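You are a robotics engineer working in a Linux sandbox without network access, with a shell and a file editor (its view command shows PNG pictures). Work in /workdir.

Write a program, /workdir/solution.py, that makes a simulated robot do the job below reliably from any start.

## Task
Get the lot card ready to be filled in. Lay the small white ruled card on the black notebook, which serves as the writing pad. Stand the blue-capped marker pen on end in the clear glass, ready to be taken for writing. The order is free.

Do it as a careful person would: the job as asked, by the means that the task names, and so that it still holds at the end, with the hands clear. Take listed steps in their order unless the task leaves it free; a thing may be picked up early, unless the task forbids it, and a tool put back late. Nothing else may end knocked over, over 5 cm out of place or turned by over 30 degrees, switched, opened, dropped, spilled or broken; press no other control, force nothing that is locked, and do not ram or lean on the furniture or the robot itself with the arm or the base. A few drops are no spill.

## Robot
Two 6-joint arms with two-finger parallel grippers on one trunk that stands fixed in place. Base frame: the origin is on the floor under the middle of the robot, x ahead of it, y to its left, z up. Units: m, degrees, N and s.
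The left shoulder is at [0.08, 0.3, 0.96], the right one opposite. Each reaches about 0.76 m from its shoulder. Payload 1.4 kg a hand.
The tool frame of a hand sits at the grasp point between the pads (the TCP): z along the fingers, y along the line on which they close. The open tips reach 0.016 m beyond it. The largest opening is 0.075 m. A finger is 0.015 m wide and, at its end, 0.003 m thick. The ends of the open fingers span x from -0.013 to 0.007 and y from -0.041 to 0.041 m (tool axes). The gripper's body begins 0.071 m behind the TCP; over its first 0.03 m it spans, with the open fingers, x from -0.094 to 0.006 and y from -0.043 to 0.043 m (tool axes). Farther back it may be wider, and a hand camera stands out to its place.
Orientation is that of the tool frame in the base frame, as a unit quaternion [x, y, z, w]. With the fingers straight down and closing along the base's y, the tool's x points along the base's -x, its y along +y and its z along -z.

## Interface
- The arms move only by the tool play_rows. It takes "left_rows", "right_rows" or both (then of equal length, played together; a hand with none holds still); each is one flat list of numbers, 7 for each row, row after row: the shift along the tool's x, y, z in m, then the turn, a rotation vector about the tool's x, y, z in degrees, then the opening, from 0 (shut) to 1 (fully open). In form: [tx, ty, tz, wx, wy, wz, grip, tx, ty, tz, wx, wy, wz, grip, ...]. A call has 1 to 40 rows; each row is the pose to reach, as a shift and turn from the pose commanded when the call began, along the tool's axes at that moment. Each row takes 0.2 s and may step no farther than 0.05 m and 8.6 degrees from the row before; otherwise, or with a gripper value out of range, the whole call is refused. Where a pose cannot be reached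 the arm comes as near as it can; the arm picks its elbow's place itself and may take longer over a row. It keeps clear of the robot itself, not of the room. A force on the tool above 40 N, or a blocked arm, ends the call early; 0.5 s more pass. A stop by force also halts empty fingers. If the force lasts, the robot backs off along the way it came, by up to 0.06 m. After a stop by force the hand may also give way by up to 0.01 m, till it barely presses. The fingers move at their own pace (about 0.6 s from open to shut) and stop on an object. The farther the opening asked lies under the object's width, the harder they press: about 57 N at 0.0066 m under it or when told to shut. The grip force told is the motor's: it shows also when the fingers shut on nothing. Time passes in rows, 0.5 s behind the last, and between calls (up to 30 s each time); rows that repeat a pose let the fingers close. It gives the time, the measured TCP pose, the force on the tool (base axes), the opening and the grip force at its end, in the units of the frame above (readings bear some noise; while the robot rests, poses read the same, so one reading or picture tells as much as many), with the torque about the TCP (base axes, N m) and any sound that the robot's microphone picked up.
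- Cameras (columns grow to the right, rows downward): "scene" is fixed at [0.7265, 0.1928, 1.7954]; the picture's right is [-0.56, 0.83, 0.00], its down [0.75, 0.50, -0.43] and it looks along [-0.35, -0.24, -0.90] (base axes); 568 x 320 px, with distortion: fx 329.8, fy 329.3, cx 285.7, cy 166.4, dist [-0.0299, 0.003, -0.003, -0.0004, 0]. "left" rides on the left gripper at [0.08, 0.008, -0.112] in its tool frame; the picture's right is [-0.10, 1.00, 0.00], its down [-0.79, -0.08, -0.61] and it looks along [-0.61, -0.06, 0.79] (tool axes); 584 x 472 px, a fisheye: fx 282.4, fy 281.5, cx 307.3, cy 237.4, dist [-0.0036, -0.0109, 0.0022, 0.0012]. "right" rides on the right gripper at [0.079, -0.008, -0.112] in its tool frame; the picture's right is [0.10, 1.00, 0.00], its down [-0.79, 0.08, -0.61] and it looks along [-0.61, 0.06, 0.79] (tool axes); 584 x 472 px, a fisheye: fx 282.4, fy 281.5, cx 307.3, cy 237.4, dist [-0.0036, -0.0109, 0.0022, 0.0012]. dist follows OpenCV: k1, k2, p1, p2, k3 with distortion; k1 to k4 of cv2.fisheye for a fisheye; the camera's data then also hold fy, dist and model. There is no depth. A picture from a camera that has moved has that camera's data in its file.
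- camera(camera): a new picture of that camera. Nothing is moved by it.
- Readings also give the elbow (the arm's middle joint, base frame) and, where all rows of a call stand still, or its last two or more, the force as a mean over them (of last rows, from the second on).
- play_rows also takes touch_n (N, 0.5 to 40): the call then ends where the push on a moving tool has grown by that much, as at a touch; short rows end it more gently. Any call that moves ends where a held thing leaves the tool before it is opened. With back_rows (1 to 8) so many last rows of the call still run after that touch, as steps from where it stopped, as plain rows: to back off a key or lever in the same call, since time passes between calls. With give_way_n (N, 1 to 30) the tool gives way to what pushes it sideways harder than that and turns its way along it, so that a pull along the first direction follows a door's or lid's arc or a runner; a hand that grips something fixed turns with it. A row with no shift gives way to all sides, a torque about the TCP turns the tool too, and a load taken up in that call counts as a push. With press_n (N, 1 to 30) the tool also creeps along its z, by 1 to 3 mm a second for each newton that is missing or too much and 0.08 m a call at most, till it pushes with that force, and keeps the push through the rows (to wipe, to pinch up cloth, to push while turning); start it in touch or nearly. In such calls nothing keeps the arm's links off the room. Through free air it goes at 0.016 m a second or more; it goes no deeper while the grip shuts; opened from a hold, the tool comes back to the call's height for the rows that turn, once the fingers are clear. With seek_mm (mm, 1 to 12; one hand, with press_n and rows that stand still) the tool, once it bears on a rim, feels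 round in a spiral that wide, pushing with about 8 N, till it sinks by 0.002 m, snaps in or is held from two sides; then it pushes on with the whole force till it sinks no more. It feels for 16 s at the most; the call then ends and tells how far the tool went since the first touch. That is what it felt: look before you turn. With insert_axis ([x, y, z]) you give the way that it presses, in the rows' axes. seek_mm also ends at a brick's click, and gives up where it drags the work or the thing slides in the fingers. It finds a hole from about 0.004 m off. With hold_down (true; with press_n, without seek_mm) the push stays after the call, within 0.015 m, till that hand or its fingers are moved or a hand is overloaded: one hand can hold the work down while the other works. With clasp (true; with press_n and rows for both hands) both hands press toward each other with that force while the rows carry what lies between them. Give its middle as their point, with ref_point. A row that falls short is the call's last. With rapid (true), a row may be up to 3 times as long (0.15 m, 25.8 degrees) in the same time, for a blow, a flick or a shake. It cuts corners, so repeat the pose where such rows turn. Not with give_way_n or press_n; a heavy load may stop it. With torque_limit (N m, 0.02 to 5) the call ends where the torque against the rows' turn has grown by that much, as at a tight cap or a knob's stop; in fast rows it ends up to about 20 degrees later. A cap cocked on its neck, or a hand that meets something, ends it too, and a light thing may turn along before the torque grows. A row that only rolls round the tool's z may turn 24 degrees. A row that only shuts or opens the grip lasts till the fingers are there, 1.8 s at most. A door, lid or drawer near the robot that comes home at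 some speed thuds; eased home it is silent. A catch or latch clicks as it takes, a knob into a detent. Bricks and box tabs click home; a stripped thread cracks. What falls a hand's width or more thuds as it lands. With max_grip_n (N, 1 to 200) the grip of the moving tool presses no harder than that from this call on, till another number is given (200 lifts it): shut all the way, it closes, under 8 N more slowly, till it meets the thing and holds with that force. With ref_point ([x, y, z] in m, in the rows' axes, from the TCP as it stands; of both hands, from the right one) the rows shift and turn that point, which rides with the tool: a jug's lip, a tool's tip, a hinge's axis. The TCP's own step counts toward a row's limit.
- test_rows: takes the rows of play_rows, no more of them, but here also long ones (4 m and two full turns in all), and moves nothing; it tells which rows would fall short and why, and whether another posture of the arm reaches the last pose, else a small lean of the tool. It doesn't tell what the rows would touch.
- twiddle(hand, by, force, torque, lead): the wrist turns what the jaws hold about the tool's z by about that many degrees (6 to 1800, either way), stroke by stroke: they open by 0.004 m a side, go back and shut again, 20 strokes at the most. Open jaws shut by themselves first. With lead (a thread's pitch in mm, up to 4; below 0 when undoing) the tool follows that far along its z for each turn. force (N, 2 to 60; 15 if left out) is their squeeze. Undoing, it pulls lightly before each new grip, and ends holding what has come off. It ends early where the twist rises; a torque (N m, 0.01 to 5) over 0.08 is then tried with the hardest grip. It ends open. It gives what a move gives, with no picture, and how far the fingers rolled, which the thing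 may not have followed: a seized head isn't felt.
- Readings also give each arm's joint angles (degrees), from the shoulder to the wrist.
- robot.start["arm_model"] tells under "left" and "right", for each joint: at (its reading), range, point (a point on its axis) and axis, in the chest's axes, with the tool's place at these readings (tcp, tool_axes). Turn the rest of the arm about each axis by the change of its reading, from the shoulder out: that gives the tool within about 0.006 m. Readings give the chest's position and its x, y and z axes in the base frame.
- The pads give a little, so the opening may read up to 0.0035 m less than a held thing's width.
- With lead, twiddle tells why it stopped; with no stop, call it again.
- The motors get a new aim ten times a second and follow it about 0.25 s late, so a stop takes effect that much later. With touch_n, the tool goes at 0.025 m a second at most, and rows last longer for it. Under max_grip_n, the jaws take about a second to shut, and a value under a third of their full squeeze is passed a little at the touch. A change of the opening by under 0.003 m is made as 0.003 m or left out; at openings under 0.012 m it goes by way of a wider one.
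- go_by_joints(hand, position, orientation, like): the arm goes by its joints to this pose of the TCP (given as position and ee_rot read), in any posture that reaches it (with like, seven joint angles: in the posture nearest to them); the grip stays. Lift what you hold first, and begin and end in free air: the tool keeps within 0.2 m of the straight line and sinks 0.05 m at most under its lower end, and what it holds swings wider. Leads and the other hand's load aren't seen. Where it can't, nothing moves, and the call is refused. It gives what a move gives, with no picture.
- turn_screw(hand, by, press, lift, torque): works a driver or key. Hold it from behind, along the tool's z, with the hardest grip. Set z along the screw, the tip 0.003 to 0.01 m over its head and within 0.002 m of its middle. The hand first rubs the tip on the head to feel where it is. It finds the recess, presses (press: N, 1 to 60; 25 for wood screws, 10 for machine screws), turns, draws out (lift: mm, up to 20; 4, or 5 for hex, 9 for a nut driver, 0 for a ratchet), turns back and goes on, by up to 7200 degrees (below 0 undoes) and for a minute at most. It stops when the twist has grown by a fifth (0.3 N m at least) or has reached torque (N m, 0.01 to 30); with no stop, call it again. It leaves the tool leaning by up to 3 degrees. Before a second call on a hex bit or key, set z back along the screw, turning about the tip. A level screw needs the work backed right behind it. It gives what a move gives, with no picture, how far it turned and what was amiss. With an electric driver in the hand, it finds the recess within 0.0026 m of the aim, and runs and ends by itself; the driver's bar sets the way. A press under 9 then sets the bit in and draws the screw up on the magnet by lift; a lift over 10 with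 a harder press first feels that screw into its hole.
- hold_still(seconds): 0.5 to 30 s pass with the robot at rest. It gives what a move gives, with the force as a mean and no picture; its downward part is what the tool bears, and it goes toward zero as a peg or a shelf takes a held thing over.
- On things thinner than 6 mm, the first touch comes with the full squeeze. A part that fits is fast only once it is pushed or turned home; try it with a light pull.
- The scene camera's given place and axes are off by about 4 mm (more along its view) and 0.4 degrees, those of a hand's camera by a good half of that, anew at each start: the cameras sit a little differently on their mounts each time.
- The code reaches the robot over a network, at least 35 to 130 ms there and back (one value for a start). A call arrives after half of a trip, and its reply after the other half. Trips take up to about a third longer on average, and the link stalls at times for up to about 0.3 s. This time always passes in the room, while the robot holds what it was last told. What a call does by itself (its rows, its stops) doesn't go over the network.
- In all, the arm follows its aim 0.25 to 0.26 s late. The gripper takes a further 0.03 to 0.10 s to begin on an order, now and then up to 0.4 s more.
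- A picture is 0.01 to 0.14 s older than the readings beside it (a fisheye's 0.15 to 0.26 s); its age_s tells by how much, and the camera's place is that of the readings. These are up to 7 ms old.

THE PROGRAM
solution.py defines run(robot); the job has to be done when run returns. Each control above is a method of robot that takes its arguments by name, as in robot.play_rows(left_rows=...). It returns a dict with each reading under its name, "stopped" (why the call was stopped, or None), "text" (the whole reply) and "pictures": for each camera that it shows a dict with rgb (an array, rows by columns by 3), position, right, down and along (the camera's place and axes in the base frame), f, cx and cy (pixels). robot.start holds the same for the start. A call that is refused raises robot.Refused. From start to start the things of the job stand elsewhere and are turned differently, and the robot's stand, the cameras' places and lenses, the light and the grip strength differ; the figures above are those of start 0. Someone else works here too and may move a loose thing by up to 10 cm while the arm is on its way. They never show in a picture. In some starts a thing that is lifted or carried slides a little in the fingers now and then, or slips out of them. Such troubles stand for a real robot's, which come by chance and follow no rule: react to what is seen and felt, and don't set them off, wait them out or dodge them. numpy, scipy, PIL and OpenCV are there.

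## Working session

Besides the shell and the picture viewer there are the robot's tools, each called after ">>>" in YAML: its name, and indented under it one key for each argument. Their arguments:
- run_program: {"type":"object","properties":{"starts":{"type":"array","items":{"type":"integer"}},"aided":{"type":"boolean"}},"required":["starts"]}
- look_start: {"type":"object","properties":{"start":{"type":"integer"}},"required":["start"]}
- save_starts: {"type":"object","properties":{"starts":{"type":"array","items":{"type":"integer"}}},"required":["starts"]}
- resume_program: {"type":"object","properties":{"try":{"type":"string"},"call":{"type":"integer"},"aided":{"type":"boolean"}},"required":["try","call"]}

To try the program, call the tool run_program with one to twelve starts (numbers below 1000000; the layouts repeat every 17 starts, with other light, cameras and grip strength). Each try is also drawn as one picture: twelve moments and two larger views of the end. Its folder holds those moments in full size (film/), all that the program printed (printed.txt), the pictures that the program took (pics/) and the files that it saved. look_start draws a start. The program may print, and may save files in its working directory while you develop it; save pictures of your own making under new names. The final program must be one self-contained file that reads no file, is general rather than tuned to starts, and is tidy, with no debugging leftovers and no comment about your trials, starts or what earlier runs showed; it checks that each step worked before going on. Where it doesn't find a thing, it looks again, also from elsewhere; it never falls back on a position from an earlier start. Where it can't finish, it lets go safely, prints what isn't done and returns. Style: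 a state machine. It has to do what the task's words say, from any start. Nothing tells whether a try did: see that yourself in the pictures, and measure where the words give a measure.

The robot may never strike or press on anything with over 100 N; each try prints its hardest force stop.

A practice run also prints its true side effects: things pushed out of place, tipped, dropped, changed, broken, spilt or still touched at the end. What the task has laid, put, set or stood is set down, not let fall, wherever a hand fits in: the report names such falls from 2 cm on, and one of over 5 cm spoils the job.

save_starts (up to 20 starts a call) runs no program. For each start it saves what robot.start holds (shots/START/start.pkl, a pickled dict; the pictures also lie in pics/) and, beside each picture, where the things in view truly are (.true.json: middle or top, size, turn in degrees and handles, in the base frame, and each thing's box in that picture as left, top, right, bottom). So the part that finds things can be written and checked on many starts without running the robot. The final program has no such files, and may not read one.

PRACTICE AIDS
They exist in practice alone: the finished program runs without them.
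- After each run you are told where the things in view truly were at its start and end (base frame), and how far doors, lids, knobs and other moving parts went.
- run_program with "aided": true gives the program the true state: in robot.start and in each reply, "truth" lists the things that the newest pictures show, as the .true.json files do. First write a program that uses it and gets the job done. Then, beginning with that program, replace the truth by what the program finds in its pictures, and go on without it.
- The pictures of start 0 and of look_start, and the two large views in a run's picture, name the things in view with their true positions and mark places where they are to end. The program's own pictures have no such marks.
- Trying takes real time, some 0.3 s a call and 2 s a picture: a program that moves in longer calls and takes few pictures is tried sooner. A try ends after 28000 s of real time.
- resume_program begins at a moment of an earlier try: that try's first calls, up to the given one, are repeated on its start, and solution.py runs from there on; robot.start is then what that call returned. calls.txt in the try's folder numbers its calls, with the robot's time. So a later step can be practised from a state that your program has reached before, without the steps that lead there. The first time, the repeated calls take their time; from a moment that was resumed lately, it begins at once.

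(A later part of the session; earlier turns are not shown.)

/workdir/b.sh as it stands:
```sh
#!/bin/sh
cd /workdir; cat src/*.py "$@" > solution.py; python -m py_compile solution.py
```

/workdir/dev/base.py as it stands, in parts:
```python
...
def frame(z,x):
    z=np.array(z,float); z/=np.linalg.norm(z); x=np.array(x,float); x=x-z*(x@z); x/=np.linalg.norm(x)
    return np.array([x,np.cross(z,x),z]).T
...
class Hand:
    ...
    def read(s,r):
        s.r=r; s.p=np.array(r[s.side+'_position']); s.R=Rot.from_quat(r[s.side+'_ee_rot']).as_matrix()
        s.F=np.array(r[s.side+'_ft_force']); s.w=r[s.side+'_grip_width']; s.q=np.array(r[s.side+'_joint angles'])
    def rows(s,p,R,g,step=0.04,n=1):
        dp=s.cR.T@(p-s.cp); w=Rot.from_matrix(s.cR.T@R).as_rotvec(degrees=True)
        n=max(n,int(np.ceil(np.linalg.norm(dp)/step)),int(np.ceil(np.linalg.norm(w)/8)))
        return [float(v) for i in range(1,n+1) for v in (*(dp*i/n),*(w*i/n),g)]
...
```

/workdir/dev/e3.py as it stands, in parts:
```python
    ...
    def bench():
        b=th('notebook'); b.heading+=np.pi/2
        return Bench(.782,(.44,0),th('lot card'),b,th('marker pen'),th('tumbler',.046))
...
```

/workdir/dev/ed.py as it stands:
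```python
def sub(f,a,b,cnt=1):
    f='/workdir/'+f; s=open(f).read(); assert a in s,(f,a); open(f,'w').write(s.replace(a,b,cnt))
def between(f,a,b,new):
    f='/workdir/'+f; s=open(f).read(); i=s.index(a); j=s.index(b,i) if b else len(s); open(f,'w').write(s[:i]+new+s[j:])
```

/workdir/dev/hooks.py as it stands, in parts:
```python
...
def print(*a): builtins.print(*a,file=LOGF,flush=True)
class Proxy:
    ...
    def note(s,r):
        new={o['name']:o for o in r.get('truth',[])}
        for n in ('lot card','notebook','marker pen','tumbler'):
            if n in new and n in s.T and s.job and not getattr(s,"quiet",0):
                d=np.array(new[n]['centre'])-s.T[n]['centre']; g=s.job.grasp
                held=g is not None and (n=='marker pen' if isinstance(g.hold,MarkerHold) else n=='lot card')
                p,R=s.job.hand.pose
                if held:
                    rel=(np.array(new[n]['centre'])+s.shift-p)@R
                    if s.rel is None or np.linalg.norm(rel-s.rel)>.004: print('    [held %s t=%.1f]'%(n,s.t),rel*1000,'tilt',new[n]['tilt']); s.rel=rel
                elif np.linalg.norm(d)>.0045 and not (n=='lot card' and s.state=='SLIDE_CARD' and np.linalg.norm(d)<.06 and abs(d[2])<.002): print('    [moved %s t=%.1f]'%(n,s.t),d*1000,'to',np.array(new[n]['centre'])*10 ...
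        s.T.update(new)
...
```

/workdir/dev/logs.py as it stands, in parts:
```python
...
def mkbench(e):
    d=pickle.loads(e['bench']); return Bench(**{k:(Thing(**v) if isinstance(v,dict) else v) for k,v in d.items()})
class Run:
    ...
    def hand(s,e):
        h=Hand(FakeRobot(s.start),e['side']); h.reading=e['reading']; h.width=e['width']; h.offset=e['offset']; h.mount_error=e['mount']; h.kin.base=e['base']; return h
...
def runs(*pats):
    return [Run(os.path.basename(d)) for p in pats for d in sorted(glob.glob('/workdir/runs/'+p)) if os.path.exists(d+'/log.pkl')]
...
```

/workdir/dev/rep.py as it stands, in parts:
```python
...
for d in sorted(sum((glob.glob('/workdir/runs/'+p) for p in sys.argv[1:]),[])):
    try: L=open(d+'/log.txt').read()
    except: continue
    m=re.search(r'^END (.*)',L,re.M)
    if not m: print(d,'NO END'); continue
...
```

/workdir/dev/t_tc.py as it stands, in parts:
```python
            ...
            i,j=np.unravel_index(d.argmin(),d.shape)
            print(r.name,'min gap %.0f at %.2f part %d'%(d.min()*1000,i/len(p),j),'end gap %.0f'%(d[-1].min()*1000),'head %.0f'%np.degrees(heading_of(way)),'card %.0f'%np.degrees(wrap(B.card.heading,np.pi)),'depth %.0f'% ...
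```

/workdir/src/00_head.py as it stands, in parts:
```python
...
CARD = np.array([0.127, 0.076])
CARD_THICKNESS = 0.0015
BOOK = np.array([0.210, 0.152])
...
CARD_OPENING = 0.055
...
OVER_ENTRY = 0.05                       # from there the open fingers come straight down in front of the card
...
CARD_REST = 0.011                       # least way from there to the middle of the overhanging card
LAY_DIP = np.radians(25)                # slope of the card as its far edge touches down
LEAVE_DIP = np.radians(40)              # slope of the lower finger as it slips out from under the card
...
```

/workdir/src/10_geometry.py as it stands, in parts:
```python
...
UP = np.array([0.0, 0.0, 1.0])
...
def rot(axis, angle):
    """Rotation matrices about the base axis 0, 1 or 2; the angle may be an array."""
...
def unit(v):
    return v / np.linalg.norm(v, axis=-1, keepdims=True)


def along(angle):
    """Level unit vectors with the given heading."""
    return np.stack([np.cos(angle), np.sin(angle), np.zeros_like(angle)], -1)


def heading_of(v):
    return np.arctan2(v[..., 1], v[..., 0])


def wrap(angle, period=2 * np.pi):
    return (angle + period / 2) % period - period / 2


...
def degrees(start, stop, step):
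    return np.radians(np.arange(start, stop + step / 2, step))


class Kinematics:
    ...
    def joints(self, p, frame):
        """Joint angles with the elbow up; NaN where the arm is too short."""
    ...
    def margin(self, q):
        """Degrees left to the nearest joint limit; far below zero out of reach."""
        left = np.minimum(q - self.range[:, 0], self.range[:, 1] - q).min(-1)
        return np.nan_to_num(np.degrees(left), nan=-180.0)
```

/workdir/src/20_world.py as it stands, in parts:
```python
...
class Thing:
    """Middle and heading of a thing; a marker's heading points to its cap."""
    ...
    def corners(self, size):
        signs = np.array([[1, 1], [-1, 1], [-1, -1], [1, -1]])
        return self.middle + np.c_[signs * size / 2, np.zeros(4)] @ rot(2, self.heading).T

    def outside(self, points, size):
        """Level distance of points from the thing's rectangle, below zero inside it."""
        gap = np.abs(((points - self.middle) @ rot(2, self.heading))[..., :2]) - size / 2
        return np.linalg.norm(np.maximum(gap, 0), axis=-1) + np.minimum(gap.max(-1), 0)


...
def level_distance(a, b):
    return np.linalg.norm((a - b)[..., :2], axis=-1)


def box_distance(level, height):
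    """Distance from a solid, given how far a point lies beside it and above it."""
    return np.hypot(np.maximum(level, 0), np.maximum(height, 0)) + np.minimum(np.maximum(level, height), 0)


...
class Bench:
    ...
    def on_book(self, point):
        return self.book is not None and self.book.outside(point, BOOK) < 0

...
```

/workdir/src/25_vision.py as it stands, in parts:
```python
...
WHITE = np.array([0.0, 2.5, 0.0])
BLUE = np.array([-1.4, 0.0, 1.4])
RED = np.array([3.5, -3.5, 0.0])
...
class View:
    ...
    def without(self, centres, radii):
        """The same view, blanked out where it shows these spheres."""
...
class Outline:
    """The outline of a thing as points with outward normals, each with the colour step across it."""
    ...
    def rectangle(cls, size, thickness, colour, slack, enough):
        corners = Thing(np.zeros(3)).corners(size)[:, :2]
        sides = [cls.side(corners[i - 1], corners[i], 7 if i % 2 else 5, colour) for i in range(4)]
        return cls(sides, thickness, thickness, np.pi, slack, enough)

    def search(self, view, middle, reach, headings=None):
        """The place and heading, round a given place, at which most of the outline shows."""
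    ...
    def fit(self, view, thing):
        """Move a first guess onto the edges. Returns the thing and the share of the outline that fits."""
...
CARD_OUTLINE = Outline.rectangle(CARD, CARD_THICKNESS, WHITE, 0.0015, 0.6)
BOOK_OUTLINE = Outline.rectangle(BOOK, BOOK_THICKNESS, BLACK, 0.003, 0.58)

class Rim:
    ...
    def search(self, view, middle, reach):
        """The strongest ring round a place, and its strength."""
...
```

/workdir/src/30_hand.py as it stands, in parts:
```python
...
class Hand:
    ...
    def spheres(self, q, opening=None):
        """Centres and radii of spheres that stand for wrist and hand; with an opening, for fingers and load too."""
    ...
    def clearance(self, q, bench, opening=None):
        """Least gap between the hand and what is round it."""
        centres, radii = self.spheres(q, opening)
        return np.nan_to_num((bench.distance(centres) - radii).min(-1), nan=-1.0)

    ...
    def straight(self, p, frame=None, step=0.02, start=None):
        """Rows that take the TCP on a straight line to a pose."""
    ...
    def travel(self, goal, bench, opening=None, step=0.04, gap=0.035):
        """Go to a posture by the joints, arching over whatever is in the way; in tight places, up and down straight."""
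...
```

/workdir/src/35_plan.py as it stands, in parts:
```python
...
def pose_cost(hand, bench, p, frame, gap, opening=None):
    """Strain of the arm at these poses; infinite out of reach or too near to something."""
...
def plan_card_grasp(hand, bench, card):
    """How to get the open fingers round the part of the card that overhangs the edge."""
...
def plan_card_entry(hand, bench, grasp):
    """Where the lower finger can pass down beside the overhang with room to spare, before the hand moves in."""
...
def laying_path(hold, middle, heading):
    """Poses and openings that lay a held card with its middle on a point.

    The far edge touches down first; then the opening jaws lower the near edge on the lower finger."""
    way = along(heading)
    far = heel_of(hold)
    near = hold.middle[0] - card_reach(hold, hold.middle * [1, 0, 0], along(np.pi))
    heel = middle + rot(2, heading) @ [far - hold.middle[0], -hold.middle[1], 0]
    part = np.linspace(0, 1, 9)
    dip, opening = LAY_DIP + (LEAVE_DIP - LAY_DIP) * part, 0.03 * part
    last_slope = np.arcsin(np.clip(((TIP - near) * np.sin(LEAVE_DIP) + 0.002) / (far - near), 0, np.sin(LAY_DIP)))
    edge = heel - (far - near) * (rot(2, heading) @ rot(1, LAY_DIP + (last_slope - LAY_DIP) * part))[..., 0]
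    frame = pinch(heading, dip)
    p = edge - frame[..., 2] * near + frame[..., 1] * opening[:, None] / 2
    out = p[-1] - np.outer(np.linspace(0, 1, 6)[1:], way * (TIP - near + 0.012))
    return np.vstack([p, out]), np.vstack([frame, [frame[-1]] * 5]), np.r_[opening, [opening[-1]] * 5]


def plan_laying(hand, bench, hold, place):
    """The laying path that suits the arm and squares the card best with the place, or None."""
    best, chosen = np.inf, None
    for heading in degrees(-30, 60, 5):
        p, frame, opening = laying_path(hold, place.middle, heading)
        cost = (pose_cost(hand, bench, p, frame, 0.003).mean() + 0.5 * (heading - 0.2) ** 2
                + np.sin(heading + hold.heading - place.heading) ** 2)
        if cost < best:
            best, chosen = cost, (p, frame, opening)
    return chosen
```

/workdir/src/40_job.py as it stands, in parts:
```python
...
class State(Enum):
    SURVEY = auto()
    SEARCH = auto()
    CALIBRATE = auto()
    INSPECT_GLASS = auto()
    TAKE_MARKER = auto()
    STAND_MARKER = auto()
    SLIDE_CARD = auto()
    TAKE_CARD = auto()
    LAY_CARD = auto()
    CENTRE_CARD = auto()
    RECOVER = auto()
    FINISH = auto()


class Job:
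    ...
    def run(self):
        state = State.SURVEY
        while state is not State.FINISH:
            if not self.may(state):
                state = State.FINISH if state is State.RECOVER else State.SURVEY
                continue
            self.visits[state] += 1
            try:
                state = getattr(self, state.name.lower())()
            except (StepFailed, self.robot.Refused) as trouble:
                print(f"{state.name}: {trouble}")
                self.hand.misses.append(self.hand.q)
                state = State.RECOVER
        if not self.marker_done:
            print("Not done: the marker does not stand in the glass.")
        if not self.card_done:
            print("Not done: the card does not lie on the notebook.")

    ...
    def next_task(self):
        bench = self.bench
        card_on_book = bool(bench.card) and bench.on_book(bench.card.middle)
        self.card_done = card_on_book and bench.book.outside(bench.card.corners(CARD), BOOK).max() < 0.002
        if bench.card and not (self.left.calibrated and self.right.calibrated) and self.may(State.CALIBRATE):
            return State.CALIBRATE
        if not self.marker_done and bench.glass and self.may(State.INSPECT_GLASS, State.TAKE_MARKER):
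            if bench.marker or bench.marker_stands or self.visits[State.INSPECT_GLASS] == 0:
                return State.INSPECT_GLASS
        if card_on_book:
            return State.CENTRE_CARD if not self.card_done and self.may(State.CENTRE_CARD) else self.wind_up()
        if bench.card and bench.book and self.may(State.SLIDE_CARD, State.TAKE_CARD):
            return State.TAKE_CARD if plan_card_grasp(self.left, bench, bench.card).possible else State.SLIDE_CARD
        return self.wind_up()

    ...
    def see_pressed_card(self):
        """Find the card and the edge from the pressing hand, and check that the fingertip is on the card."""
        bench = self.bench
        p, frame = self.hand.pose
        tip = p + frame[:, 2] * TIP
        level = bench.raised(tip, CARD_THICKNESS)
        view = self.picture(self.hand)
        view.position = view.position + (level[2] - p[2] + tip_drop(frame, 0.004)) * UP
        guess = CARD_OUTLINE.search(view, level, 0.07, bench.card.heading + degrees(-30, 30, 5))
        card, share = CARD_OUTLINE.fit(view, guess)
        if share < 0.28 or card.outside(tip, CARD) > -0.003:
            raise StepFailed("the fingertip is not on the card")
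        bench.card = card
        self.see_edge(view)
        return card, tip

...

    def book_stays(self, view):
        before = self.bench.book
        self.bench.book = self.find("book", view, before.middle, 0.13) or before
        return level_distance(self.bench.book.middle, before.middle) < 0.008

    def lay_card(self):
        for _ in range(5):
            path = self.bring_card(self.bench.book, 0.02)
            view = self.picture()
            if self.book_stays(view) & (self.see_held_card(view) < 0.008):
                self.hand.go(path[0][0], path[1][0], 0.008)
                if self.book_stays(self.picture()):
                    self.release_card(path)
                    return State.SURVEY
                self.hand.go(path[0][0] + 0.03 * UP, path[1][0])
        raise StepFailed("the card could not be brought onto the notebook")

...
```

```bash
cd /workdir && cat > /tmp/e2.py <<'EOF'
from ed import *
between('src/40_job.py','    def book_stays(self, view):','    def lay_card','''    def book_stays(self, view):
        """Find the notebook in the scene, past the hand and the card. Returns whether it is where it was."""
        before = self.bench.book
        centres, radii = self.hand.spheres(self.hand.q, 0.0)
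        view = view.without(centres, radii + 0.012)
        book, share = BOOK_OUTLINE.fit(view, BOOK_OUTLINE.search(view, before.middle, 0.13))
        if share > 0.35:
            self.bench.book = book
        return level_distance(self.bench.book.middle, before.middle) < 0.008

''')
sub('src/40_job.py','bench.book.outside(bench.card.corners(CARD), BOOK).max() < 0.002','bench.book.outside(bench.card.corners(CARD), BOOK).max() < 0.008')
sub('src/25_vision.py','''BLUE = np''','''PALE_ON_RED = np.array([-2.0, 3.5, 0.0])
BLUE = np''')
sub('src/25_vision.py','''BOOK_OUTLINE =''','''SHADED_CARD_OUTLINE = Outline.rectangle(CARD, CARD_THICKNESS, PALE_ON_RED, 0.0015, 0.33)
BOOK_OUTLINE =''')
sub('src/40_job.py','''        guess = CARD_OUTLINE.search(view, level, 0.07, bench.card.heading + degrees(-30, 30, 5))
        card, share = CARD_OUTLINE.fit(view, guess)
''','''        outline = CARD_OUTLINE if bench.on_book(tip) else SHADED_CARD_OUTLINE
        card, share = outline.fit(view, outline.search(view, level, 0.07, bench.card.heading + degrees(-30, 30, 5)))
''')
sub('src/40_job.py','if share < 0.28 or','if share < 0.3 or')
EOF
PYTHONPATH=dev python /tmp/e2.py && ./b.sh dev/hooks.py && cat > dev/t_lay.py <<'EOF'
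from logs import *
import re,ast
np.set_printoptions(precision=0); rows=[]
for r in runs(*sys.argv[1:]):
    es=[e for e in r.log if e['state']=='LAY_CARD' and e['hold']]
    if not es: continue
    e=es[-1]; h=r.hand(e); p,F=h.pose; hd=heading_of(F[:,2])
    T=ast.literal_eval(re.search(r'^END (.*)',open(r.dir+'/log.txt').read(),re.M).group(1))
    nxt=r.log[r.log.index(e)+1]['T']
    c,b=nxt['lot card'],nxt['notebook']; d=(np.array(c['centre'])-b['centre'])@rot(2,hd)
    C=Thing(np.array(c['centre']),np.radians(c['yaw'])); Bk=Thing(np.array(b['centre']),np.radians(b['yaw']))
    hold=Thing(**e['hold'])
    print(r.name,'head %.0f'%np.degrees(hd),'fwd,left',d[:2]*1000,'rel %.0f'%np.degrees(wrap(C.heading-Bk.heading,np.pi)),'turn err %.0f'%np.degrees(wrap(C.heading-hd-hold.heading,np.pi)),'out %.0f'%(1000*Bk.outside(C.corners(CARD),BOOK).max()),'book',np.array(b['centre'])[:2]*1000)
    rows.append(d[:2]*1000)
print(np.median(rows,0),np.std(rows,0))
EOF
cd dev && python t_lay.py '022*' '025*' '028*'
```

```text
022_start20 head 45 fwd,left [4. 2.] rel 67 turn err -2 out 1 book [570. 290.]
022_start24 head -15 fwd,left [ 3. -3.] rel -51 turn err 1 out -2 book [531. 262.]
022_start26 head -10 fwd,left [ 4. -1.] rel -59 turn err 1 out 1 book [540. 295.]
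022_start27 head 60 fwd,left [ 2. -5.] rel 52 turn err 3 out -2 book [520. 270.]
022_start28 head 5 fwd,left [6. 5.] rel -79 turn err -1 out 1 book [534. 393.]
022_start30 head 35 fwd,left [ 9. -4.] rel 72 turn err -4 out 5 book [521. 384.]
022_start31 head 25 fwd,left [3. 3.] rel 82 turn err 2 out -4 book [611. 330.]
022_start32 head 60 fwd,left [ 8. -1.] rel 65 turn err 1 out 4 book [514. 345.]
022_start33 head 35 fwd,left [6. 0.] rel 80 turn err 2 out -3 book [570. 288.]
025_start14 head 30 fwd,left [ 9. -1.] rel 84 turn err -1 out -2 book [612. 330.]
025_start15 head 60 fwd,left [ 3. -2.] rel 57 turn err 1 out 0 book [514. 345.]
025_start25 head 5 fwd,left [11.  5.] rel -90 turn err -6 out -12 book [594. 245.]
025_start30 head 35 fwd,left [10. -2.] rel 71 turn err -4 out 6 book [521. 384.]
025_start31 head 25 fwd,left [7. 2.] rel 81 turn err 1 out -1 book [611. 329.]
025_start34 head 35 fwd,left [8. 2.] rel 80 turn err 3 out -2 book [554. 275.]
025_start35 head 50 fwd,left [7. 2.] rel 70 turn err 4 out -3 book [532. 235.]
025_start36 head -0 fwd,left [10.  2.] rel -51 turn err 2 out 0 book [552. 385.]
025_start8 head 15 fwd,left [ 8. -0.] rel 87 turn err -4 out -9 book [594. 245.]
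025_start9 head -10 fwd,left [ 4. -2.] rel -54 turn err 1 out 2 book [540. 295.]
028_start37 head 50 fwd,left [ 3. -2.] rel 68 turn err -3 out -2 book [570. 290.]
028_start38 head 15 fwd,left [ 9. -1.] rel -88 turn err 4 out -11 book [539. 405.]
028_start39 head 0 fwd,left [  6. -10.] rel -20 turn err -1 out -12 book [574. 371.]
028_start40 head -20 fwd,left [ 4. -2.] rel -52 turn err 2 out 1 book [566. 231.]
028_start41 head -15 fwd,left [11. -0.] rel -53 turn err 1 out 6 book [531. 262.]
028_start42 head 0 fwd,left [ 9. -1.] rel -83 turn err -3 out -3 book [594. 245.]
028_start43 head -10 fwd,left [ 4. -2.] rel -56 turn err 2 out 2 book [540. 295.]
028_start44 head 60 fwd,left [ 1. -4.] rel 56 turn err 2 out -1 book [520. 270.]
028_start45 head 5 fwd,left [11.  8.] rel -78 turn err -1 out 6 book [534. 393.]
028_start46 head 45 fwd,left [ 8. 16.] rel 56 turn err -10 out -0 book [633. 214.]
028_start47 head 40 fwd,left [ 9. -1.] rel 75 turn err -4 out 2 book [521. 383.]
028_start48 head 25 fwd,left [-194. -219.] rel -30 turn err 69 out 281 book [611. 330.]
[ 7. -1.] [36. 39.]
```

```bash
cd /workdir && cat > /tmp/e3.py <<'EOF'
from ed import *
sub('src/00_head.py','''LAY_DIP =''','''LAY_CREEP = 0.006                       # how far the card slides ahead as it is let down
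LAY_DIP =''')
sub('src/35_plan.py','heel = middle + rot(2, heading) @ [far - hold.middle[0], -hold.middle[1], 0]','heel = middle + rot(2, heading) @ [far - hold.middle[0] - LAY_CREEP, -hold.middle[1], 0]')
sub('src/35_plan.py','''"""The laying path that suits the arm and squares the card best with the place, or None."""''','''"""The laying path that suits the arm and takes up least of the place's width, or None."""''')
sub('src/35_plan.py','''        cost = (pose_cost(hand, bench, p, frame, 0.003).mean() + 0.5 * (heading - 0.2) ** 2
                + np.sin(heading + hold.heading - place.heading) ** 2)
''','''        width = np.abs(along(heading + hold.heading - place.heading)[1::-1]) @ CARD
        cost = pose_cost(hand, bench, p, frame, 0.003).mean() + 0.5 * (heading - 0.2) ** 2 + 50 * width
''')
EOF
PYTHONPATH=dev python /tmp/e3.py && ./b.sh dev/hooks.py && cat > dev/t_tc.py <<'EOF'
from logs import *
np.set_printoptions(precision=0)
for r in runs(*sys.argv[1:]):
    for k,e in enumerate(r.log[:-1]):
        n=r.log[k+1]
        if e['state']=='TAKE_CARD' and e['cam']=='left' and n['state']=='TAKE_CARD' and n['cam']=='scene':
            h=r.hand(e); B=mkbench(n); h.opening=0; h.command=h.reading.copy()
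            if B.card is None: continue
            plan=plan_card_grasp(h,B,B.card); way=unit(plan.frame[:,2]*[1,1,0])
            try: entry=plan_card_entry(h,B,plan)
            except StepFailed as x: print(r.name,x); continue
            over=h.kin.joints(entry+OVER_ENTRY*UP,plan.frame); got=[]
            h.move=lambda path,o=None: got.append(path)
            h.travel(over,B,CARD_OPENING); path=np.vstack([h.q,got[0],h.straight(entry,plan.frame,.01,(entry+OVER_ENTRY*UP,plan.frame))])
            path=np.vstack([np.linspace(a,b,5) for a,b in zip(path,path[1:])])
            P,rad=h.spheres(path,CARD_OPENING); d=box_distance(B.card.outside(P,CARD),np.abs(P[...,2]-B.top))-rad
            i,j=np.unravel_index(d.argmin(),d.shape)
            print(r.name,'min gap %.0f at %.2f part %d'%(d.min()*1000,i/len(P),j),'entry',((entry-plan.p)@rot(2,heading_of(way)))[:2]*1000,'head %.0f'%np.degrees(heading_of(way)),'card %.0f'%np.degrees(wrap(B.card.heading,np.pi)),'clear %.0f'%(1000*h.clearance(path,B).min()),'margin %.0f'%h.kin.margin(path).min())
EOF
cd dev && python t_tc.py '022*' '025*' '028*'
```

```text
022_start20 min gap 29 at 0.88 part 27 entry [-46. -20.] head 10 card 28 clear 11 margin 19
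022_start24 min gap 32 at 0.91 part 27 entry [-46. -10.] head 10 card -87 clear 10 margin 20
022_start26 min gap 28 at 0.91 part 27 entry [-54. -10.] head 20 card -7 clear 10 margin 12
022_start27 min gap 31 at 0.91 part 27 entry [-46.   0.] head 15 card 3 clear 14 margin 19
022_start28 min gap 30 at 0.91 part 27 entry [-46. -10.] head 20 card 41 clear 12 margin 23
022_start30 min gap 34 at 0.91 part 27 entry [-54.   0.] head 10 card -38 clear 13 margin 26
022_start31 min gap 30 at 0.90 part 27 entry [-54.   0.] head 15 card 52 clear 22 margin 17
022_start32 min gap 33 at 0.90 part 27 entry [-46.  -0.] head 10 card 8 clear 10 margin 28
022_start33 min gap 34 at 0.88 part 27 entry [-38.  30.] head 35 card 82 clear 43 margin 17
025_start14 min gap 27 at 0.91 part 27 entry [-54. -10.] head 15 card 51 clear 15 margin 17
025_start15 min gap 32 at 0.91 part 27 entry [-46.   0.] head 20 card 10 clear 18 margin 19
025_start25 min gap 29 at 0.91 part 27 entry [-38. -20.] head -15 card -76 clear 10 margin 18
025_start30 min gap 34 at 0.91 part 27 entry [-54.   0.] head 10 card -38 clear 12 margin 26
025_start31 min gap 33 at 0.90 part 27 entry [-62.   0.] head 15 card 52 clear 16 margin 16
025_start34 min gap 30 at 0.88 part 27 entry [-54. -40.] head 15 card 73 clear 16 margin 17
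025_start35 min gap 28 at 0.91 part 27 entry [-46. -10.] head 10 card -90 clear 11 margin 19
025_start36 min gap 29 at 0.89 part 27 entry [-46. -30.] head 15 card -12 clear 16 margin 21
025_start8 min gap 28 at 0.91 part 27 entry [-38. -20.] head 0 card -75 clear 14 margin 30
025_start9 min gap 34 at 0.89 part 27 entry [-54.   0.] head 15 card -8 clear 11 margin 18
028_start37 min gap 28 at 0.88 part 27 entry [-46. -30.] head 10 card 26 clear 13 margin 19
028_start38 min gap 31 at 0.90 part 27 entry [-46. -10.] head 5 card 85 clear 10 margin 33
028_start39 min gap 32 at 0.88 part 27 entry [-46. -40.] head 5 card -27 clear 13 margin 19
028_start39 min gap 31 at 0.88 part 27 entry [-46. -30.] head 5 card -32 clear 12 margin 19
028_start39 min gap 28 at 0.91 part 27 entry [-46. -20.] head 5 card -36 clear 10 margin 20
028_start40 min gap 30 at 0.88 part 27 entry [-54. -30.] head 10 card 4 clear 11 margin 18
028_start41 min gap 33 at 0.89 part 27 entry [-46.  -0.] head 10 card -87 clear 11 margin 25
028_start42 min gap 29 at 0.90 part 27 entry [-46. -10.] head -20 card -73 clear 18 margin 19
028_start43 min gap 32 at 0.91 part 27 entry [-54. -10.] head 15 card -9 clear 12 margin 17
028_start44 min gap 31 at 0.90 part 27 entry [-46. -10.] head 10 card 2 clear 10 margin 20
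028_start45 min gap 30 at 0.91 part 27 entry [-46. -10.] head 25 card 48 clear 15 margin 14
028_start46 min gap 32 at 0.90 part 27 entry [-38. -40.] head -5 card -59 clear 11 margin 28
028_start47 min gap 32 at 0.91 part 27 entry [-54.   0.] head 10 card -38 clear 14 margin 26
028_start48 min gap 30 at 0.91 part 27 entry [-70.  -0.] head 15 card 52 clear 11 margin 17
```

>>> run_program:
  starts: [48,49,50,51,52,53,54,55,56,57,58,59]
  aided: true

```text
start 48: the program ran to its end; ended at 187 s after 104 calls; force stops 0; side effects: none; picture: runs/029_start48/film.png
truly, at the start (base frame, m): lot card middle [0.595, 0.105, 0.783], turned -132.0 degrees; notebook middle [0.612, 0.33, 0.788], turned 161.0 degrees; marker pen middle [0.542, -0.132, 0.791], turned 93.0 degrees; tumbler middle [0.623, -0.21, 0.828], turned 126.0 degrees; paper offcut middle [0.813, 0.318, 0.787], turned -89.0 degrees; paper offcut middle [0.802, 0.373, 0.785], turned -90.0 degrees; large carrier bag middle [0.625, -0.657, 0.782], its own corners [[0.505, -0.5, 0.782], [0.505, -0.82, 0.782], [0.745, -0.82, 0.782], [0.745, -0.5, 0.784]], 100% lying open; paper offcut middle [0.823, 0.38, 0.787], turned -90.0 degrees
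truly, at the end (base frame, m): lot card middle [0.61, 0.334, 0.796], turned -107.0 degrees; notebook middle [0.611, 0.33, 0.788], turned 161.0 degrees; marker pen middle [0.656, -0.154, 0.861], turned 23.0 degrees; tumbler middle [0.655, -0.15, 0.828], turned 126.0 degrees; kitchen scale tare button middle [0.544, 0.785, 0.801], slid to -0.0 (shut 0.0, open 0.002); large carrier bag middle [0.625, -0.657, 0.782], its own corners [[0.505, -0.5, 0.782], [0.505, -0.82, 0.782], [0.745, -0.82, 0.782], [0.745, -0.5, 0.784]], 100% lying open
truly, parts that move: kitchen scale tare button slides from 0 (shut) to 2 (open) mm: -0 at the start, -0 to -0 on the way, -0 at the end
1x    >> 64.8 stopped in row 6 (right hand): the held thing left the tool; 1x TAKE_MARKER: right hand: stopped in row 6 (right hand): the held thing

start 49: the program ran to its end; ended at 167 s after 90 calls; force stops 0; side effects: none; picture: runs/029_start49/film.png
truly, at the start (base frame, m): lot card middle [0.614, 0.179, 0.783], turned 4.0 degrees; notebook middle [0.514, 0.345, 0.788], turned 174.0 degrees; marker pen middle [0.512, -0.122, 0.791], turned 171.0 degrees; tumbler middle [0.596, -0.272, 0.828], turned 10.0 degrees; large carrier bag middle [0.575, -0.607, 0.782], its own corners [[0.455, -0.45, 0.782], [0.455, -0.77, 0.782], [0.695, -0.77, 0.782], [0.695, -0.45, 0.784]], 100% lying open; paper offcut middle [0.763, 0.368, 0.787], turned -89.0 degrees; paper offcut middle [0.752, 0.423, 0.785], turned -90.0 degrees; paper offcut middle [0.796, 0.345, 0.785], turned -86.0 degrees; paper offcut middle [0.773, 0.43, 0.787], turned -90.0 degrees; long paper trimming middle [0.786, 0.41, 0.792], its own corners [[0.718, 0.466, 0.79], [0.75, 0.42, 0.796], [0.86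, 0.36, 0.785], [0.729, 0.475, 0.789]], 100% lying open; paper offcut middle [0.801, 0.387, 0.787], turned -90.0 degrees; paper offcut middle [0.784, 0.424, 0.789], turned -89.0 degrees; paper offcut middle [0.77, 0.466, 0.809], turned -99.0 degrees; paper offcut middle [0.766, 0.479, 0.784], turned -90.0 degrees
truly, at the end (base frame, m): lot card middle [0.509, 0.347, 0.796], turned -4.0 degrees; notebook middle [0.514, 0.345, 0.788], turned 174.0 degrees; marker pen middle [0.6, -0.272, 0.861], turned 72.0 degrees; tumbler middle [0.596, -0.272, 0.828], turned 10.0 degrees; large carrier bag middle [0.575, -0.607, 0.782], its own corners [[0.455, -0.45, 0.782], [0.455, -0.77, 0.782], [0.695, -0.77, 0.782], [0.695, -0.45, 0.784]], 100% lying open

start 50: the program ran to its end; ended at 146 s after 83 calls; force stops 0; side effects: none; picture: runs/029_start50/film.png
truly, at the start (base frame, m): lot card middle [0.488, 0.077, 0.783], turned 82.0 degrees; notebook middle [0.57, 0.288, 0.788], turned -176.0 degrees; marker pen middle [0.519, -0.077, 0.791], turned -62.0 degrees; tumbler middle [0.597, -0.375, 0.828], turned 10.0 degrees; paper offcut middle [0.752, 0.323, 0.785], turned -90.0 degrees; paper offcut middle [0.763, 0.268, 0.787], turned -89.0 degrees; paper offcut middle [0.773, 0.33, 0.787], turned -90.0 degrees; paper offcut middle [0.77, 0.366, 0.809], turned -99.0 degrees; long paper trimming middle [0.786, 0.31, 0.792], its own corners [[0.718, 0.366, 0.79], [0.75, 0.32, 0.796], [0.86, 0.26, 0.785], [0.729, 0.375, 0.789]], 100% lying open; paper offcut middle [0.766, 0.379, 0.784], turned -90.0 degrees; paper offcut middle [0.784, 0.324, 0.789], turned -89.0 degrees; paper offcut middle [0.801, 0.287, 0.787], turned -90.0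 degrees; paper offcut middle [0.796, 0.245, 0.785], turned -86.0 degrees
truly, at the end (base frame, m): lot card middle [0.575, 0.284, 0.796], turned 99.0 degrees; notebook middle [0.57, 0.288, 0.788], turned -176.0 degrees; marker pen middle [0.601, -0.377, 0.861], turned -55.0 degrees; tumbler middle [0.597, -0.375, 0.828], turned 10.0 degrees; kitchen scale tare button middle [0.494, 0.735, 0.801], slid to -0.0 (shut 0.0, open 0.002); large carrier bag middle [0.575, -0.707, 0.782], its own corners [[0.455, -0.55, 0.782], [0.455, -0.87, 0.782], [0.695, -0.87, 0.782], [0.695, -0.55, 0.784]], 100% lying open; kitchen scale middle [0.58, 0.79, 0.791], turned -90.0 degrees
truly, parts that move: kitchen scale tare button slides from 0 (shut) to 2 (open) mm: -0 at the start, -0 to -0 on the way, -0 at the end

start 51: the program ran to its end; ended at 209 s after 124 calls; force stops 0; side effects: none; picture: runs/029_start51/film.png
truly, at the start (base frame, m): lot card middle [0.613, 0.03, 0.783], turned -113.0 degrees; notebook middle [0.554, 0.275, 0.788], turned -164.0 degrees; marker pen middle [0.516, -0.134, 0.791], turned -109.0 degrees; tumbler middle [0.481, -0.27, 0.828], turned 128.0 degrees; paper offcut middle [0.752, 0.273, 0.785], turned -90.0 degrees; paper offcut middle [0.763, 0.218, 0.787], turned -89.0 degrees; paper offcut middle [0.773, 0.28, 0.787], turned -90.0 degrees; paper offcut middle [0.77, 0.316, 0.809], turned -99.0 degrees; paper offcut middle [0.766, 0.329, 0.784], turned -90.0 degrees; long paper trimming middle [0.786, 0.26, 0.792], its own corners [[0.718, 0.316, 0.79], [0.75, 0.27, 0.796], [0.86, 0.21, 0.785], [0.729, 0.325, 0.789]], 100% lying open; paper offcut middle [0.784, 0.274, 0.789], turned -89.0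 degrees; kitchen scale tare button middle [0.494, 0.685, 0.801], slid to -0.0 (shut 0.0, open 0.002); paper offcut middle [0.801, 0.237, 0.787], turned -90.0 degrees; paper offcut middle [0.796, 0.195, 0.785], turned -86.0 degrees
truly, at the end (base frame, m): lot card middle [0.557, 0.271, 0.796], turned -70.0 degrees; notebook middle [0.553, 0.274, 0.788], turned -164.0 degrees; marker pen middle [0.475, -0.267, 0.861], turned -108.0 degrees; tumbler middle [0.481, -0.27, 0.828], turned 128.0 degrees; kitchen scale tare button middle [0.494, 0.685, 0.801], slid to -0.0 (shut 0.0, open 0.002); kitchen scale middle [0.58, 0.74, 0.791], turned -90.0 degrees; large carrier bag middle [0.575, -0.757, 0.782], its own corners [[0.455, -0.6, 0.782], [0.455, -0.92, 0.782], [0.695, -0.92, 0.782], [0.695, -0.6, 0.784]], 100% lying open
truly, parts that move: kitchen scale tare button slides from 0 (shut) to 2 (open) mm: -0 at the start, -0 to -0 on the way, -0 at the end
1x    >> 63.3 stopped in row 11 (right hand): the held thing left the too; 1x TAKE_MARKER: right hand: stopped in row 11 (right hand): the held thin

start 52: the program ran to its end; ended at 178 s after 100 calls; force stops 0; side effects: none; picture: runs/029_start52/film.png
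truly, at the start (base frame, m): lot card middle [0.483, 0.039, 0.783], turned -90.0 degrees; notebook middle [0.532, 0.235, 0.788], turned 63.0 degrees; marker pen middle [0.522, -0.194, 0.791], turned 140.0 degrees; tumbler middle [0.642, -0.141, 0.828], turned -91.0 degrees; paper offcut middle [0.763, 0.318, 0.787], turned -89.0 degrees; paper offcut middle [0.752, 0.373, 0.785], turned -90.0 degrees; paper offcut middle [0.773, 0.38, 0.787], turned -90.0 degrees; long paper trimming middle [0.786, 0.36, 0.792], its own corners [[0.718, 0.416, 0.79], [0.75, 0.37, 0.796], [0.86, 0.31, 0.785], [0.729, 0.425, 0.789]], 100% lying open; paper offcut middle [0.796, 0.295, 0.785], turned -86.0 degrees; paper offcut middle [0.77, 0.416, 0.809], turned -99.0 degrees; paper offcut middle [0.801, 0.337, 0.787], turned -90.0 degrees; paper offcut middle [0.784, 0.374, 0.789], turned -89.0 degrees; paper offcut middle [0.766, 0.429, 0.784], turned -90.0 degrees; large carrier bag middle [0.575, -0.657, 0.782], its own corners [[0.455, -0.5, 0.782], [0.455, -0.82, 0.782], [0.695, -0.82, 0.782], [0.695, -0.5, 0.784]], 100% lying open
truly, at the end (base frame, m): lot card middle [0.533, 0.237, 0.796], turned -37.0 degrees; notebook middle [0.532, 0.235, 0.788], turned 63.0 degrees; marker pen middle [0.642, -0.139, 0.861], turned 103.0 degrees; tumbler middle [0.642, -0.141, 0.828], turned -91.0 degrees; large carrier bag middle [0.575, -0.657, 0.782], its own corners [[0.455, -0.5, 0.782], [0.455, -0.82, 0.782], [0.695, -0.82, 0.782], [0.695, -0.5, 0.784]], 100% lying open; kitchen scale middle [0.58, 0.84, 0.791], turned -90.0 degrees
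truly, parts that move: kitchen scale tare button slides from 0 (shut) to 2 (open) mm: -0 at the start, -0 to -0 on the way, -0 at the end

start 53: the program ran to its end; ended at 183 s after 105 calls; force stops 0; side effects: none; picture: runs/029_start53/film.png
truly, at the start (base frame, m): lot card middle [0.56, 0.13, 0.783], turned 168.0 degrees; notebook middle [0.552, 0.385, 0.788], turned -153.0 degrees; marker pen middle [0.559, -0.2, 0.791], turned -39.0 degrees; tumbler middle [0.56, -0.365, 0.828], turned -72.0 degrees; paper offcut middle [0.763, 0.318, 0.787], turned -89.0 degrees; paper offcut middle [0.752, 0.373, 0.785], turned -90.0 degrees; paper offcut middle [0.773, 0.38, 0.787], turned -90.0 degrees; long paper trimming middle [0.786, 0.36, 0.792], its own corners [[0.718, 0.416, 0.79], [0.75, 0.37, 0.796], [0.86, 0.31, 0.785], [0.729, 0.425, 0.789]], 100% lying open; paper offcut middle [0.796, 0.295, 0.785], turned -86.0 degrees; paper offcut middle [0.77, 0.416, 0.809], turned -99.0 degrees; paper offcut middle [0.801, 0.337, 0.787], turned -90.0 degrees; paper offcut middle [0.784, 0.374, 0.789], turned -89.0 degrees; paper offcut middle [0.766, 0.429, 0.784], turned -90.0 degrees; large carrier bag middle [0.575, -0.657, 0.782], its own corners [[0.455, -0.5, 0.782], [0.455, -0.82, 0.782], [0.695, -0.82, 0.782], [0.695, -0.5, 0.784]], 100% lying open
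truly, at the end (base frame, m): lot card middle [0.555, 0.391, 0.796], turned -150.0 degrees; notebook middle [0.551, 0.384, 0.788], turned -153.0 degrees; marker pen middle [0.556, -0.359, 0.861], turned 63.0 degrees; tumbler middle [0.56, -0.365, 0.828], turned -72.0 degrees; large carrier bag middle [0.575, -0.657, 0.782], its own corners [[0.455, -0.5, 0.782], [0.455, -0.82, 0.782], [0.695, -0.82, 0.782], [0.695, -0.5, 0.784]], 100% lying open
truly, parts that move: kitchen scale tare button slides from 0 (shut) to 2 (open) mm: -0 at the start, -0 to -0 on the way, -0 at the end
1x    >> 69.8 stopped in row 8 (right hand): the held thing left the tool; 1x TAKE_MARKER: right hand: stopped in row 8 (right hand): the held thing

start 54: the program ran to its end; ended at 170 s after 97 calls; force stops 0; side effects: none; picture: runs/029_start54/film.png
truly, at the start (base frame, m): lot card middle [0.588, 0.018, 0.783], turned 21.0 degrees; notebook middle [0.57, 0.29, 0.788], turned 174.0 degrees; marker pen middle [0.635, -0.192, 0.791], turned -78.0 degrees; tumbler middle [0.559, -0.382, 0.828], turned -100.0 degrees; paper offcut middle [0.763, 0.318, 0.787], turned -89.0 degrees; paper offcut middle [0.752, 0.373, 0.785], turned -90.0 degrees; paper offcut middle [0.773, 0.38, 0.787], turned -90.0 degrees; long paper trimming middle [0.786, 0.36, 0.792], its own corners [[0.718, 0.416, 0.79], [0.75, 0.37, 0.796], [0.86, 0.31, 0.785], [0.729, 0.425, 0.789]], 100% lying open; paper offcut middle [0.796, 0.295, 0.785], turned -86.0 degrees; large carrier bag middle [0.575, -0.657, 0.782], its own corners [[0.455, -0.5, 0.782], [0.455, -0.82, 0.782], [0.695, -0.82, 0.782], [0.695, -0.5, 0.784]], 100% lying open; paper offcut middle [0.77, 0.416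, 0.809], turned -99.0 degrees; paper offcut middle [0.801, 0.337, 0.787], turned -90.0 degrees; paper offcut middle [0.784, 0.374, 0.789], turned -89.0 degrees; paper offcut middle [0.766, 0.429, 0.784], turned -90.0 degrees
truly, at the end (base frame, m): lot card middle [0.564, 0.288, 0.796], turned 69.0 degrees; notebook middle [0.57, 0.29, 0.788], turned 174.0 degrees; marker pen middle [0.555, -0.38, 0.861], turned 26.0 degrees; tumbler middle [0.559, -0.382, 0.828], turned -100.0 degrees; large carrier bag middle [0.575, -0.657, 0.782], its own corners [[0.455, -0.5, 0.782], [0.455, -0.82, 0.782], [0.695, -0.82, 0.782], [0.695, -0.5, 0.784]], 100% lying open
truly, parts that move: kitchen scale tare button slides from 0 (shut) to 2 (open) mm: -0 at the start, -0 to -0 on the way, -0 at the end

start 55: the program ran to its end; ended at 156 s after 93 calls; force stops 0; side effects: none; picture: runs/029_start55/film.png
truly, at the start (base frame, m): lot card middle [0.573, 0.104, 0.783], turned 77.0 degrees; notebook middle [0.539, 0.405, 0.788], turned -171.0 degrees; marker pen middle [0.584, -0.124, 0.791], turned -97.0 degrees; tumbler middle [0.515, -0.385, 0.828], turned -62.0 degrees; paper offcut middle [0.763, 0.318, 0.787], turned -89.0 degrees; paper offcut middle [0.752, 0.373, 0.785], turned -90.0 degrees; paper offcut middle [0.773, 0.38, 0.787], turned -90.0 degrees; long paper trimming middle [0.786, 0.36, 0.792], its own corners [[0.718, 0.416, 0.79], [0.75, 0.37, 0.796], [0.86, 0.31, 0.785], [0.729, 0.425, 0.789]], 100% lying open; paper offcut middle [0.796, 0.295, 0.785], turned -86.0 degrees; paper offcut middle [0.77, 0.416, 0.809], turned -99.0 degrees; paper offcut middle [0.801, 0.337, 0.787], turned -90.0 degrees; paper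 offcut middle [0.784, 0.374, 0.789], turned -89.0 degrees; paper offcut middle [0.766, 0.429, 0.784], turned -90.0 degrees; large carrier bag middle [0.575, -0.657, 0.782], its own corners [[0.455, -0.5, 0.782], [0.455, -0.82, 0.782], [0.695, -0.82, 0.782], [0.695, -0.5, 0.784]], 100% lying open
truly, at the end (base frame, m): lot card middle [0.547, 0.404, 0.796], turned 107.0 degrees; notebook middle [0.538, 0.404, 0.788], turned -171.0 degrees; marker pen middle [0.578, -0.401, 0.861], turned -54.0 degrees; tumbler middle [0.576, -0.405, 0.828], turned -61.0 degrees; kitchen scale tare button middle [0.494, 0.785, 0.801], slid to -0.0 (shut 0.0, open 0.002); large carrier bag middle [0.575, -0.657, 0.782], its own corners [[0.455, -0.5, 0.782], [0.455, -0.82, 0.782], [0.695, -0.82, 0.782], [0.695, -0.5, 0.784]], 100% lying open; kitchen scale middle [0.58, 0.84, 0.791], turned -90.0 degrees
truly, parts that move: kitchen scale tare button slides from 0 (shut) to 2 (open) mm: -0 at the start, -0 to -0 on the way, -0 at the end

start 56: the program ran to its end; ended at 221 s after 127 calls; force stops 0; side effects: none; picture: runs/029_start56/film.png
truly, at the start (base frame, m): lot card middle [0.611, -0.053, 0.783], turned 146.0 degrees; notebook middle [0.548, 0.281, 0.788], turned -23.0 degrees; marker pen middle [0.527, -0.145, 0.791], turned -175.0 degrees; tumbler middle [0.631, -0.337, 0.828], turned -127.0 degrees; paper offcut middle [0.752, 0.273, 0.785], turned -90.0 degrees; paper offcut middle [0.763, 0.218, 0.787], turned -89.0 degrees; paper offcut middle [0.773, 0.28, 0.787], turned -90.0 degrees; paper offcut middle [0.77, 0.316, 0.809], turned -99.0 degrees; paper offcut middle [0.766, 0.329, 0.784], turned -90.0 degrees;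 long paper trimming middle [0.786, 0.26, 0.792], its own corners [[0.718, 0.316, 0.79], [0.75, 0.27, 0.796], [0.86, 0.21, 0.785], [0.729, 0.325, 0.789]], 100% lying open; paper offcut middle [0.784, 0.274, 0.789], turned -89.0 degrees; kitchen scale tare button middle [0.494, 0.685, 0.801], slid to -0.0 (shut 0.0, open 0.002); paper offcut middle [0.801, 0.237, 0.787], turned -90.0 degrees; paper offcut middle [0.796, 0.195, 0.785], turned -86.0 degrees
truly, at the end (base frame, m): lot card middle [0.542, 0.279, 0.796], turned 155.0 degrees; notebook middle [0.548, 0.281, 0.788], turned -23.0 degrees; marker pen middle [0.615, -0.32, 0.86], turned 131.0 degrees; tumbler middle [0.631, -0.337, 0.828], turned -127.0 degrees; kitchen scale tare button middle [0.494, 0.685, 0.801], slid to -0.0 (shut 0.0, open 0.002); kitchen scale middle [0.58, 0.74, 0.791], turned -90.0 degrees; large carrier bag middle [0.575, -0.757, 0.782], its own corners [[0.455, -0.6, 0.782], [0.455, -0.92, 0.782], [0.695, -0.92, 0.782], [0.695, -0.6, 0.784]], 100% lying open
truly, parts that move: kitchen scale tare button slides from 0 (shut) to 2 (open) mm: -0 at the start, -0 to -0 on the way, -0 at the end
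1x TAKE_MARKER: the fingers missed the marker; 1x    >> 83.8 stopped in row 10 (right hand): the held thing left the too; 1x TAKE_MARKER: right hand: stopped in row 10 (right hand): the held thin

start 57: the program ran to its end; ended at 178 s after 103 calls; force stops 0; side effects: none; picture: runs/029_start57/film.png
truly, at the start (base frame, m): lot card middle [0.535, 0.047, 0.783], turned -179.0 degrees; notebook middle [0.566, 0.231, 0.788], turned 28.0 degrees; marker pen middle [0.501, -0.11, 0.791], turned 159.0 degrees; tumbler middle [0.602, -0.264, 0.828], turned 170.0 degrees; paper offcut middle [0.763, 0.318, 0.787], turned -89.0 degrees; paper offcut middle [0.752, 0.373, 0.785], turned -90.0 degrees; paper offcut middle [0.773, 0.38, 0.787], turned -90.0 degrees; long paper trimming middle [0.786, 0.36, 0.792], its own corners [[0.718, 0.416, 0.79], [0.75, 0.37, 0.796], [0.86, 0.31, 0.785], [0.729, 0.425, 0.789]], 100% lying open; paper offcut middle [0.796, 0.295, 0.785], turned -86.0 degrees; paper offcut middle [0.77, 0.416, 0.809], turned -99.0 degrees; paper offcut middle [0.801, 0.337, 0.787], turned -90.0 degrees; paper offcut middle [0.784, 0.374, 0.789], turned -89.0 degrees; paper offcut middle [0.766, 0.429, 0.784], turned -90.0 degrees; large carrier bag middle [0.575, -0.657, 0.782], its own corners [[0.455, -0.5, 0.782], [0.455, -0.82, 0.782], [0.695, -0.82, 0.782], [0.695, -0.5, 0.784]], 100% lying open
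truly, at the end (base frame, m): lot card middle [0.565, 0.231, 0.796], turned -150.0 degrees; notebook middle [0.566, 0.231, 0.788], turned 28.0 degrees; marker pen middle [0.601, -0.267, 0.861], turned 74.0 degrees; tumbler middle [0.602, -0.264, 0.828], turned 170.0 degrees; large carrier bag middle [0.575, -0.657, 0.782], its own corners [[0.455, -0.5, 0.782], [0.455, -0.82, 0.782], [0.695, -0.82, 0.782], [0.695, -0.5, 0.784]], 100% lying open; kitchen scale middle [0.58, 0.84, 0.791], turned -90.0 degrees
truly, parts that move: kitchen scale tare button slides from 0 (shut) to 2 (open) mm: -0 at the start, -0 to -0 on the way, -0 at the end

start 58: the program ran to its end; ended at 169 s after 97 calls; force stops 0; side effects: none; picture: runs/029_start58/film.png
truly, at the start (base frame, m): lot card middle [0.53, 0.071, 0.783], turned 95.0 degrees; notebook middle [0.531, 0.262, 0.788], turned -60.0 degrees; marker pen middle [0.563, -0.082, 0.791], turned -32.0 degrees; tumbler middle [0.567, -0.326, 0.828], turned -134.0 degrees; paper offcut middle [0.763, 0.318, 0.787], turned -89.0 degrees; paper offcut middle [0.752, 0.373, 0.785], turned -90.0 degrees; paper offcut middle [0.773, 0.38, 0.787], turned -90.0 degrees; long paper trimming middle [0.786, 0.36, 0.792], its own corners [[0.718, 0.416, 0.79], [0.75, 0.37, 0.796], [0.86, 0.31, 0.785], [0.729, 0.425, 0.789]], 100% lying open; paper offcut middle [0.796, 0.295, 0.785], turned -86.0 degrees; paper offcut middle [0.77, 0.416, 0.809], turned -99.0 degrees; paper offcut middle [0.801, 0.337, 0.787], turned -90.0 degrees; paper offcut middle [0.784, 0.374, 0.789], turned -89.0 degrees; paper offcut middle [0.766, 0.429, 0.784], turned -90.0 degrees; large carrier bag middle [0.575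, -0.657, 0.782], its own corners [[0.455, -0.5, 0.782], [0.455, -0.82, 0.782], [0.695, -0.82, 0.782], [0.695, -0.5, 0.784]], 100% lying open
truly, at the end (base frame, m): lot card middle [0.532, 0.258, 0.796], turned 124.0 degrees; notebook middle [0.531, 0.262, 0.788], turned -60.0 degrees; marker pen middle [0.56, -0.324, 0.861], turned -77.0 degrees; tumbler middle [0.567, -0.326, 0.828], turned -134.0 degrees; large carrier bag middle [0.575, -0.657, 0.782], its own corners [[0.455, -0.5, 0.782], [0.455, -0.82, 0.782], [0.695, -0.82, 0.782], [0.695, -0.5, 0.784]], 100% lying open
truly, parts that move: kitchen scale tare button slides from 0 (shut) to 2 (open) mm: -0 at the start, -0 to -0 on the way, -0 at the end

start 59: the program ran to its end; ended at 164 s after 94 calls; force stops 0; side effects: none; picture: runs/029_start59/film.png
truly, at the start (base frame, m): lot card middle [0.614, 0.027, 0.783], turned -72.0 degrees; notebook middle [0.594, 0.245, 0.788], turned 27.0 degrees; marker pen middle [0.594, -0.129, 0.791], turned 50.0 degrees; tumbler middle [0.542, -0.272, 0.828], turned -140.0 degrees; paper offcut middle [0.802, 0.373, 0.785], turned -90.0 degrees; paper offcut middle [0.813, 0.318, 0.787], turned -89.0 degrees; large carrier bag middle [0.625, -0.657, 0.782], its own corners [[0.505, -0.5, 0.782], [0.505, -0.82, 0.782], [0.745, -0.82, 0.782], [0.745, -0.5, 0.784]], 100% lying open; paper offcut middle [0.823, 0.38, 0.787], turned -90.0 degrees
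truly, at the end (base frame, m): lot card middle [0.596, 0.245, 0.796], turned -66.0 degrees; notebook middle [0.594, 0.245, 0.788], turned 27.0 degrees; marker pen middle [0.542, -0.269, 0.862], turned 38.0 degrees; tumbler middle [0.542, -0.272, 0.828], turned -140.0 degrees; large carrier bag middle [0.625, -0.657, 0.782], its own corners [[0.505, -0.5, 0.782], [0.505, -0.82, 0.782], [0.745, -0.82, 0.782], [0.745, -0.5, 0.784]], 100% lying open
truly, parts that move: kitchen scale tare button slides from 0 (shut) to 2 (open) mm: -0 at the start, -0 to -0 on the way, -0 at the end
```

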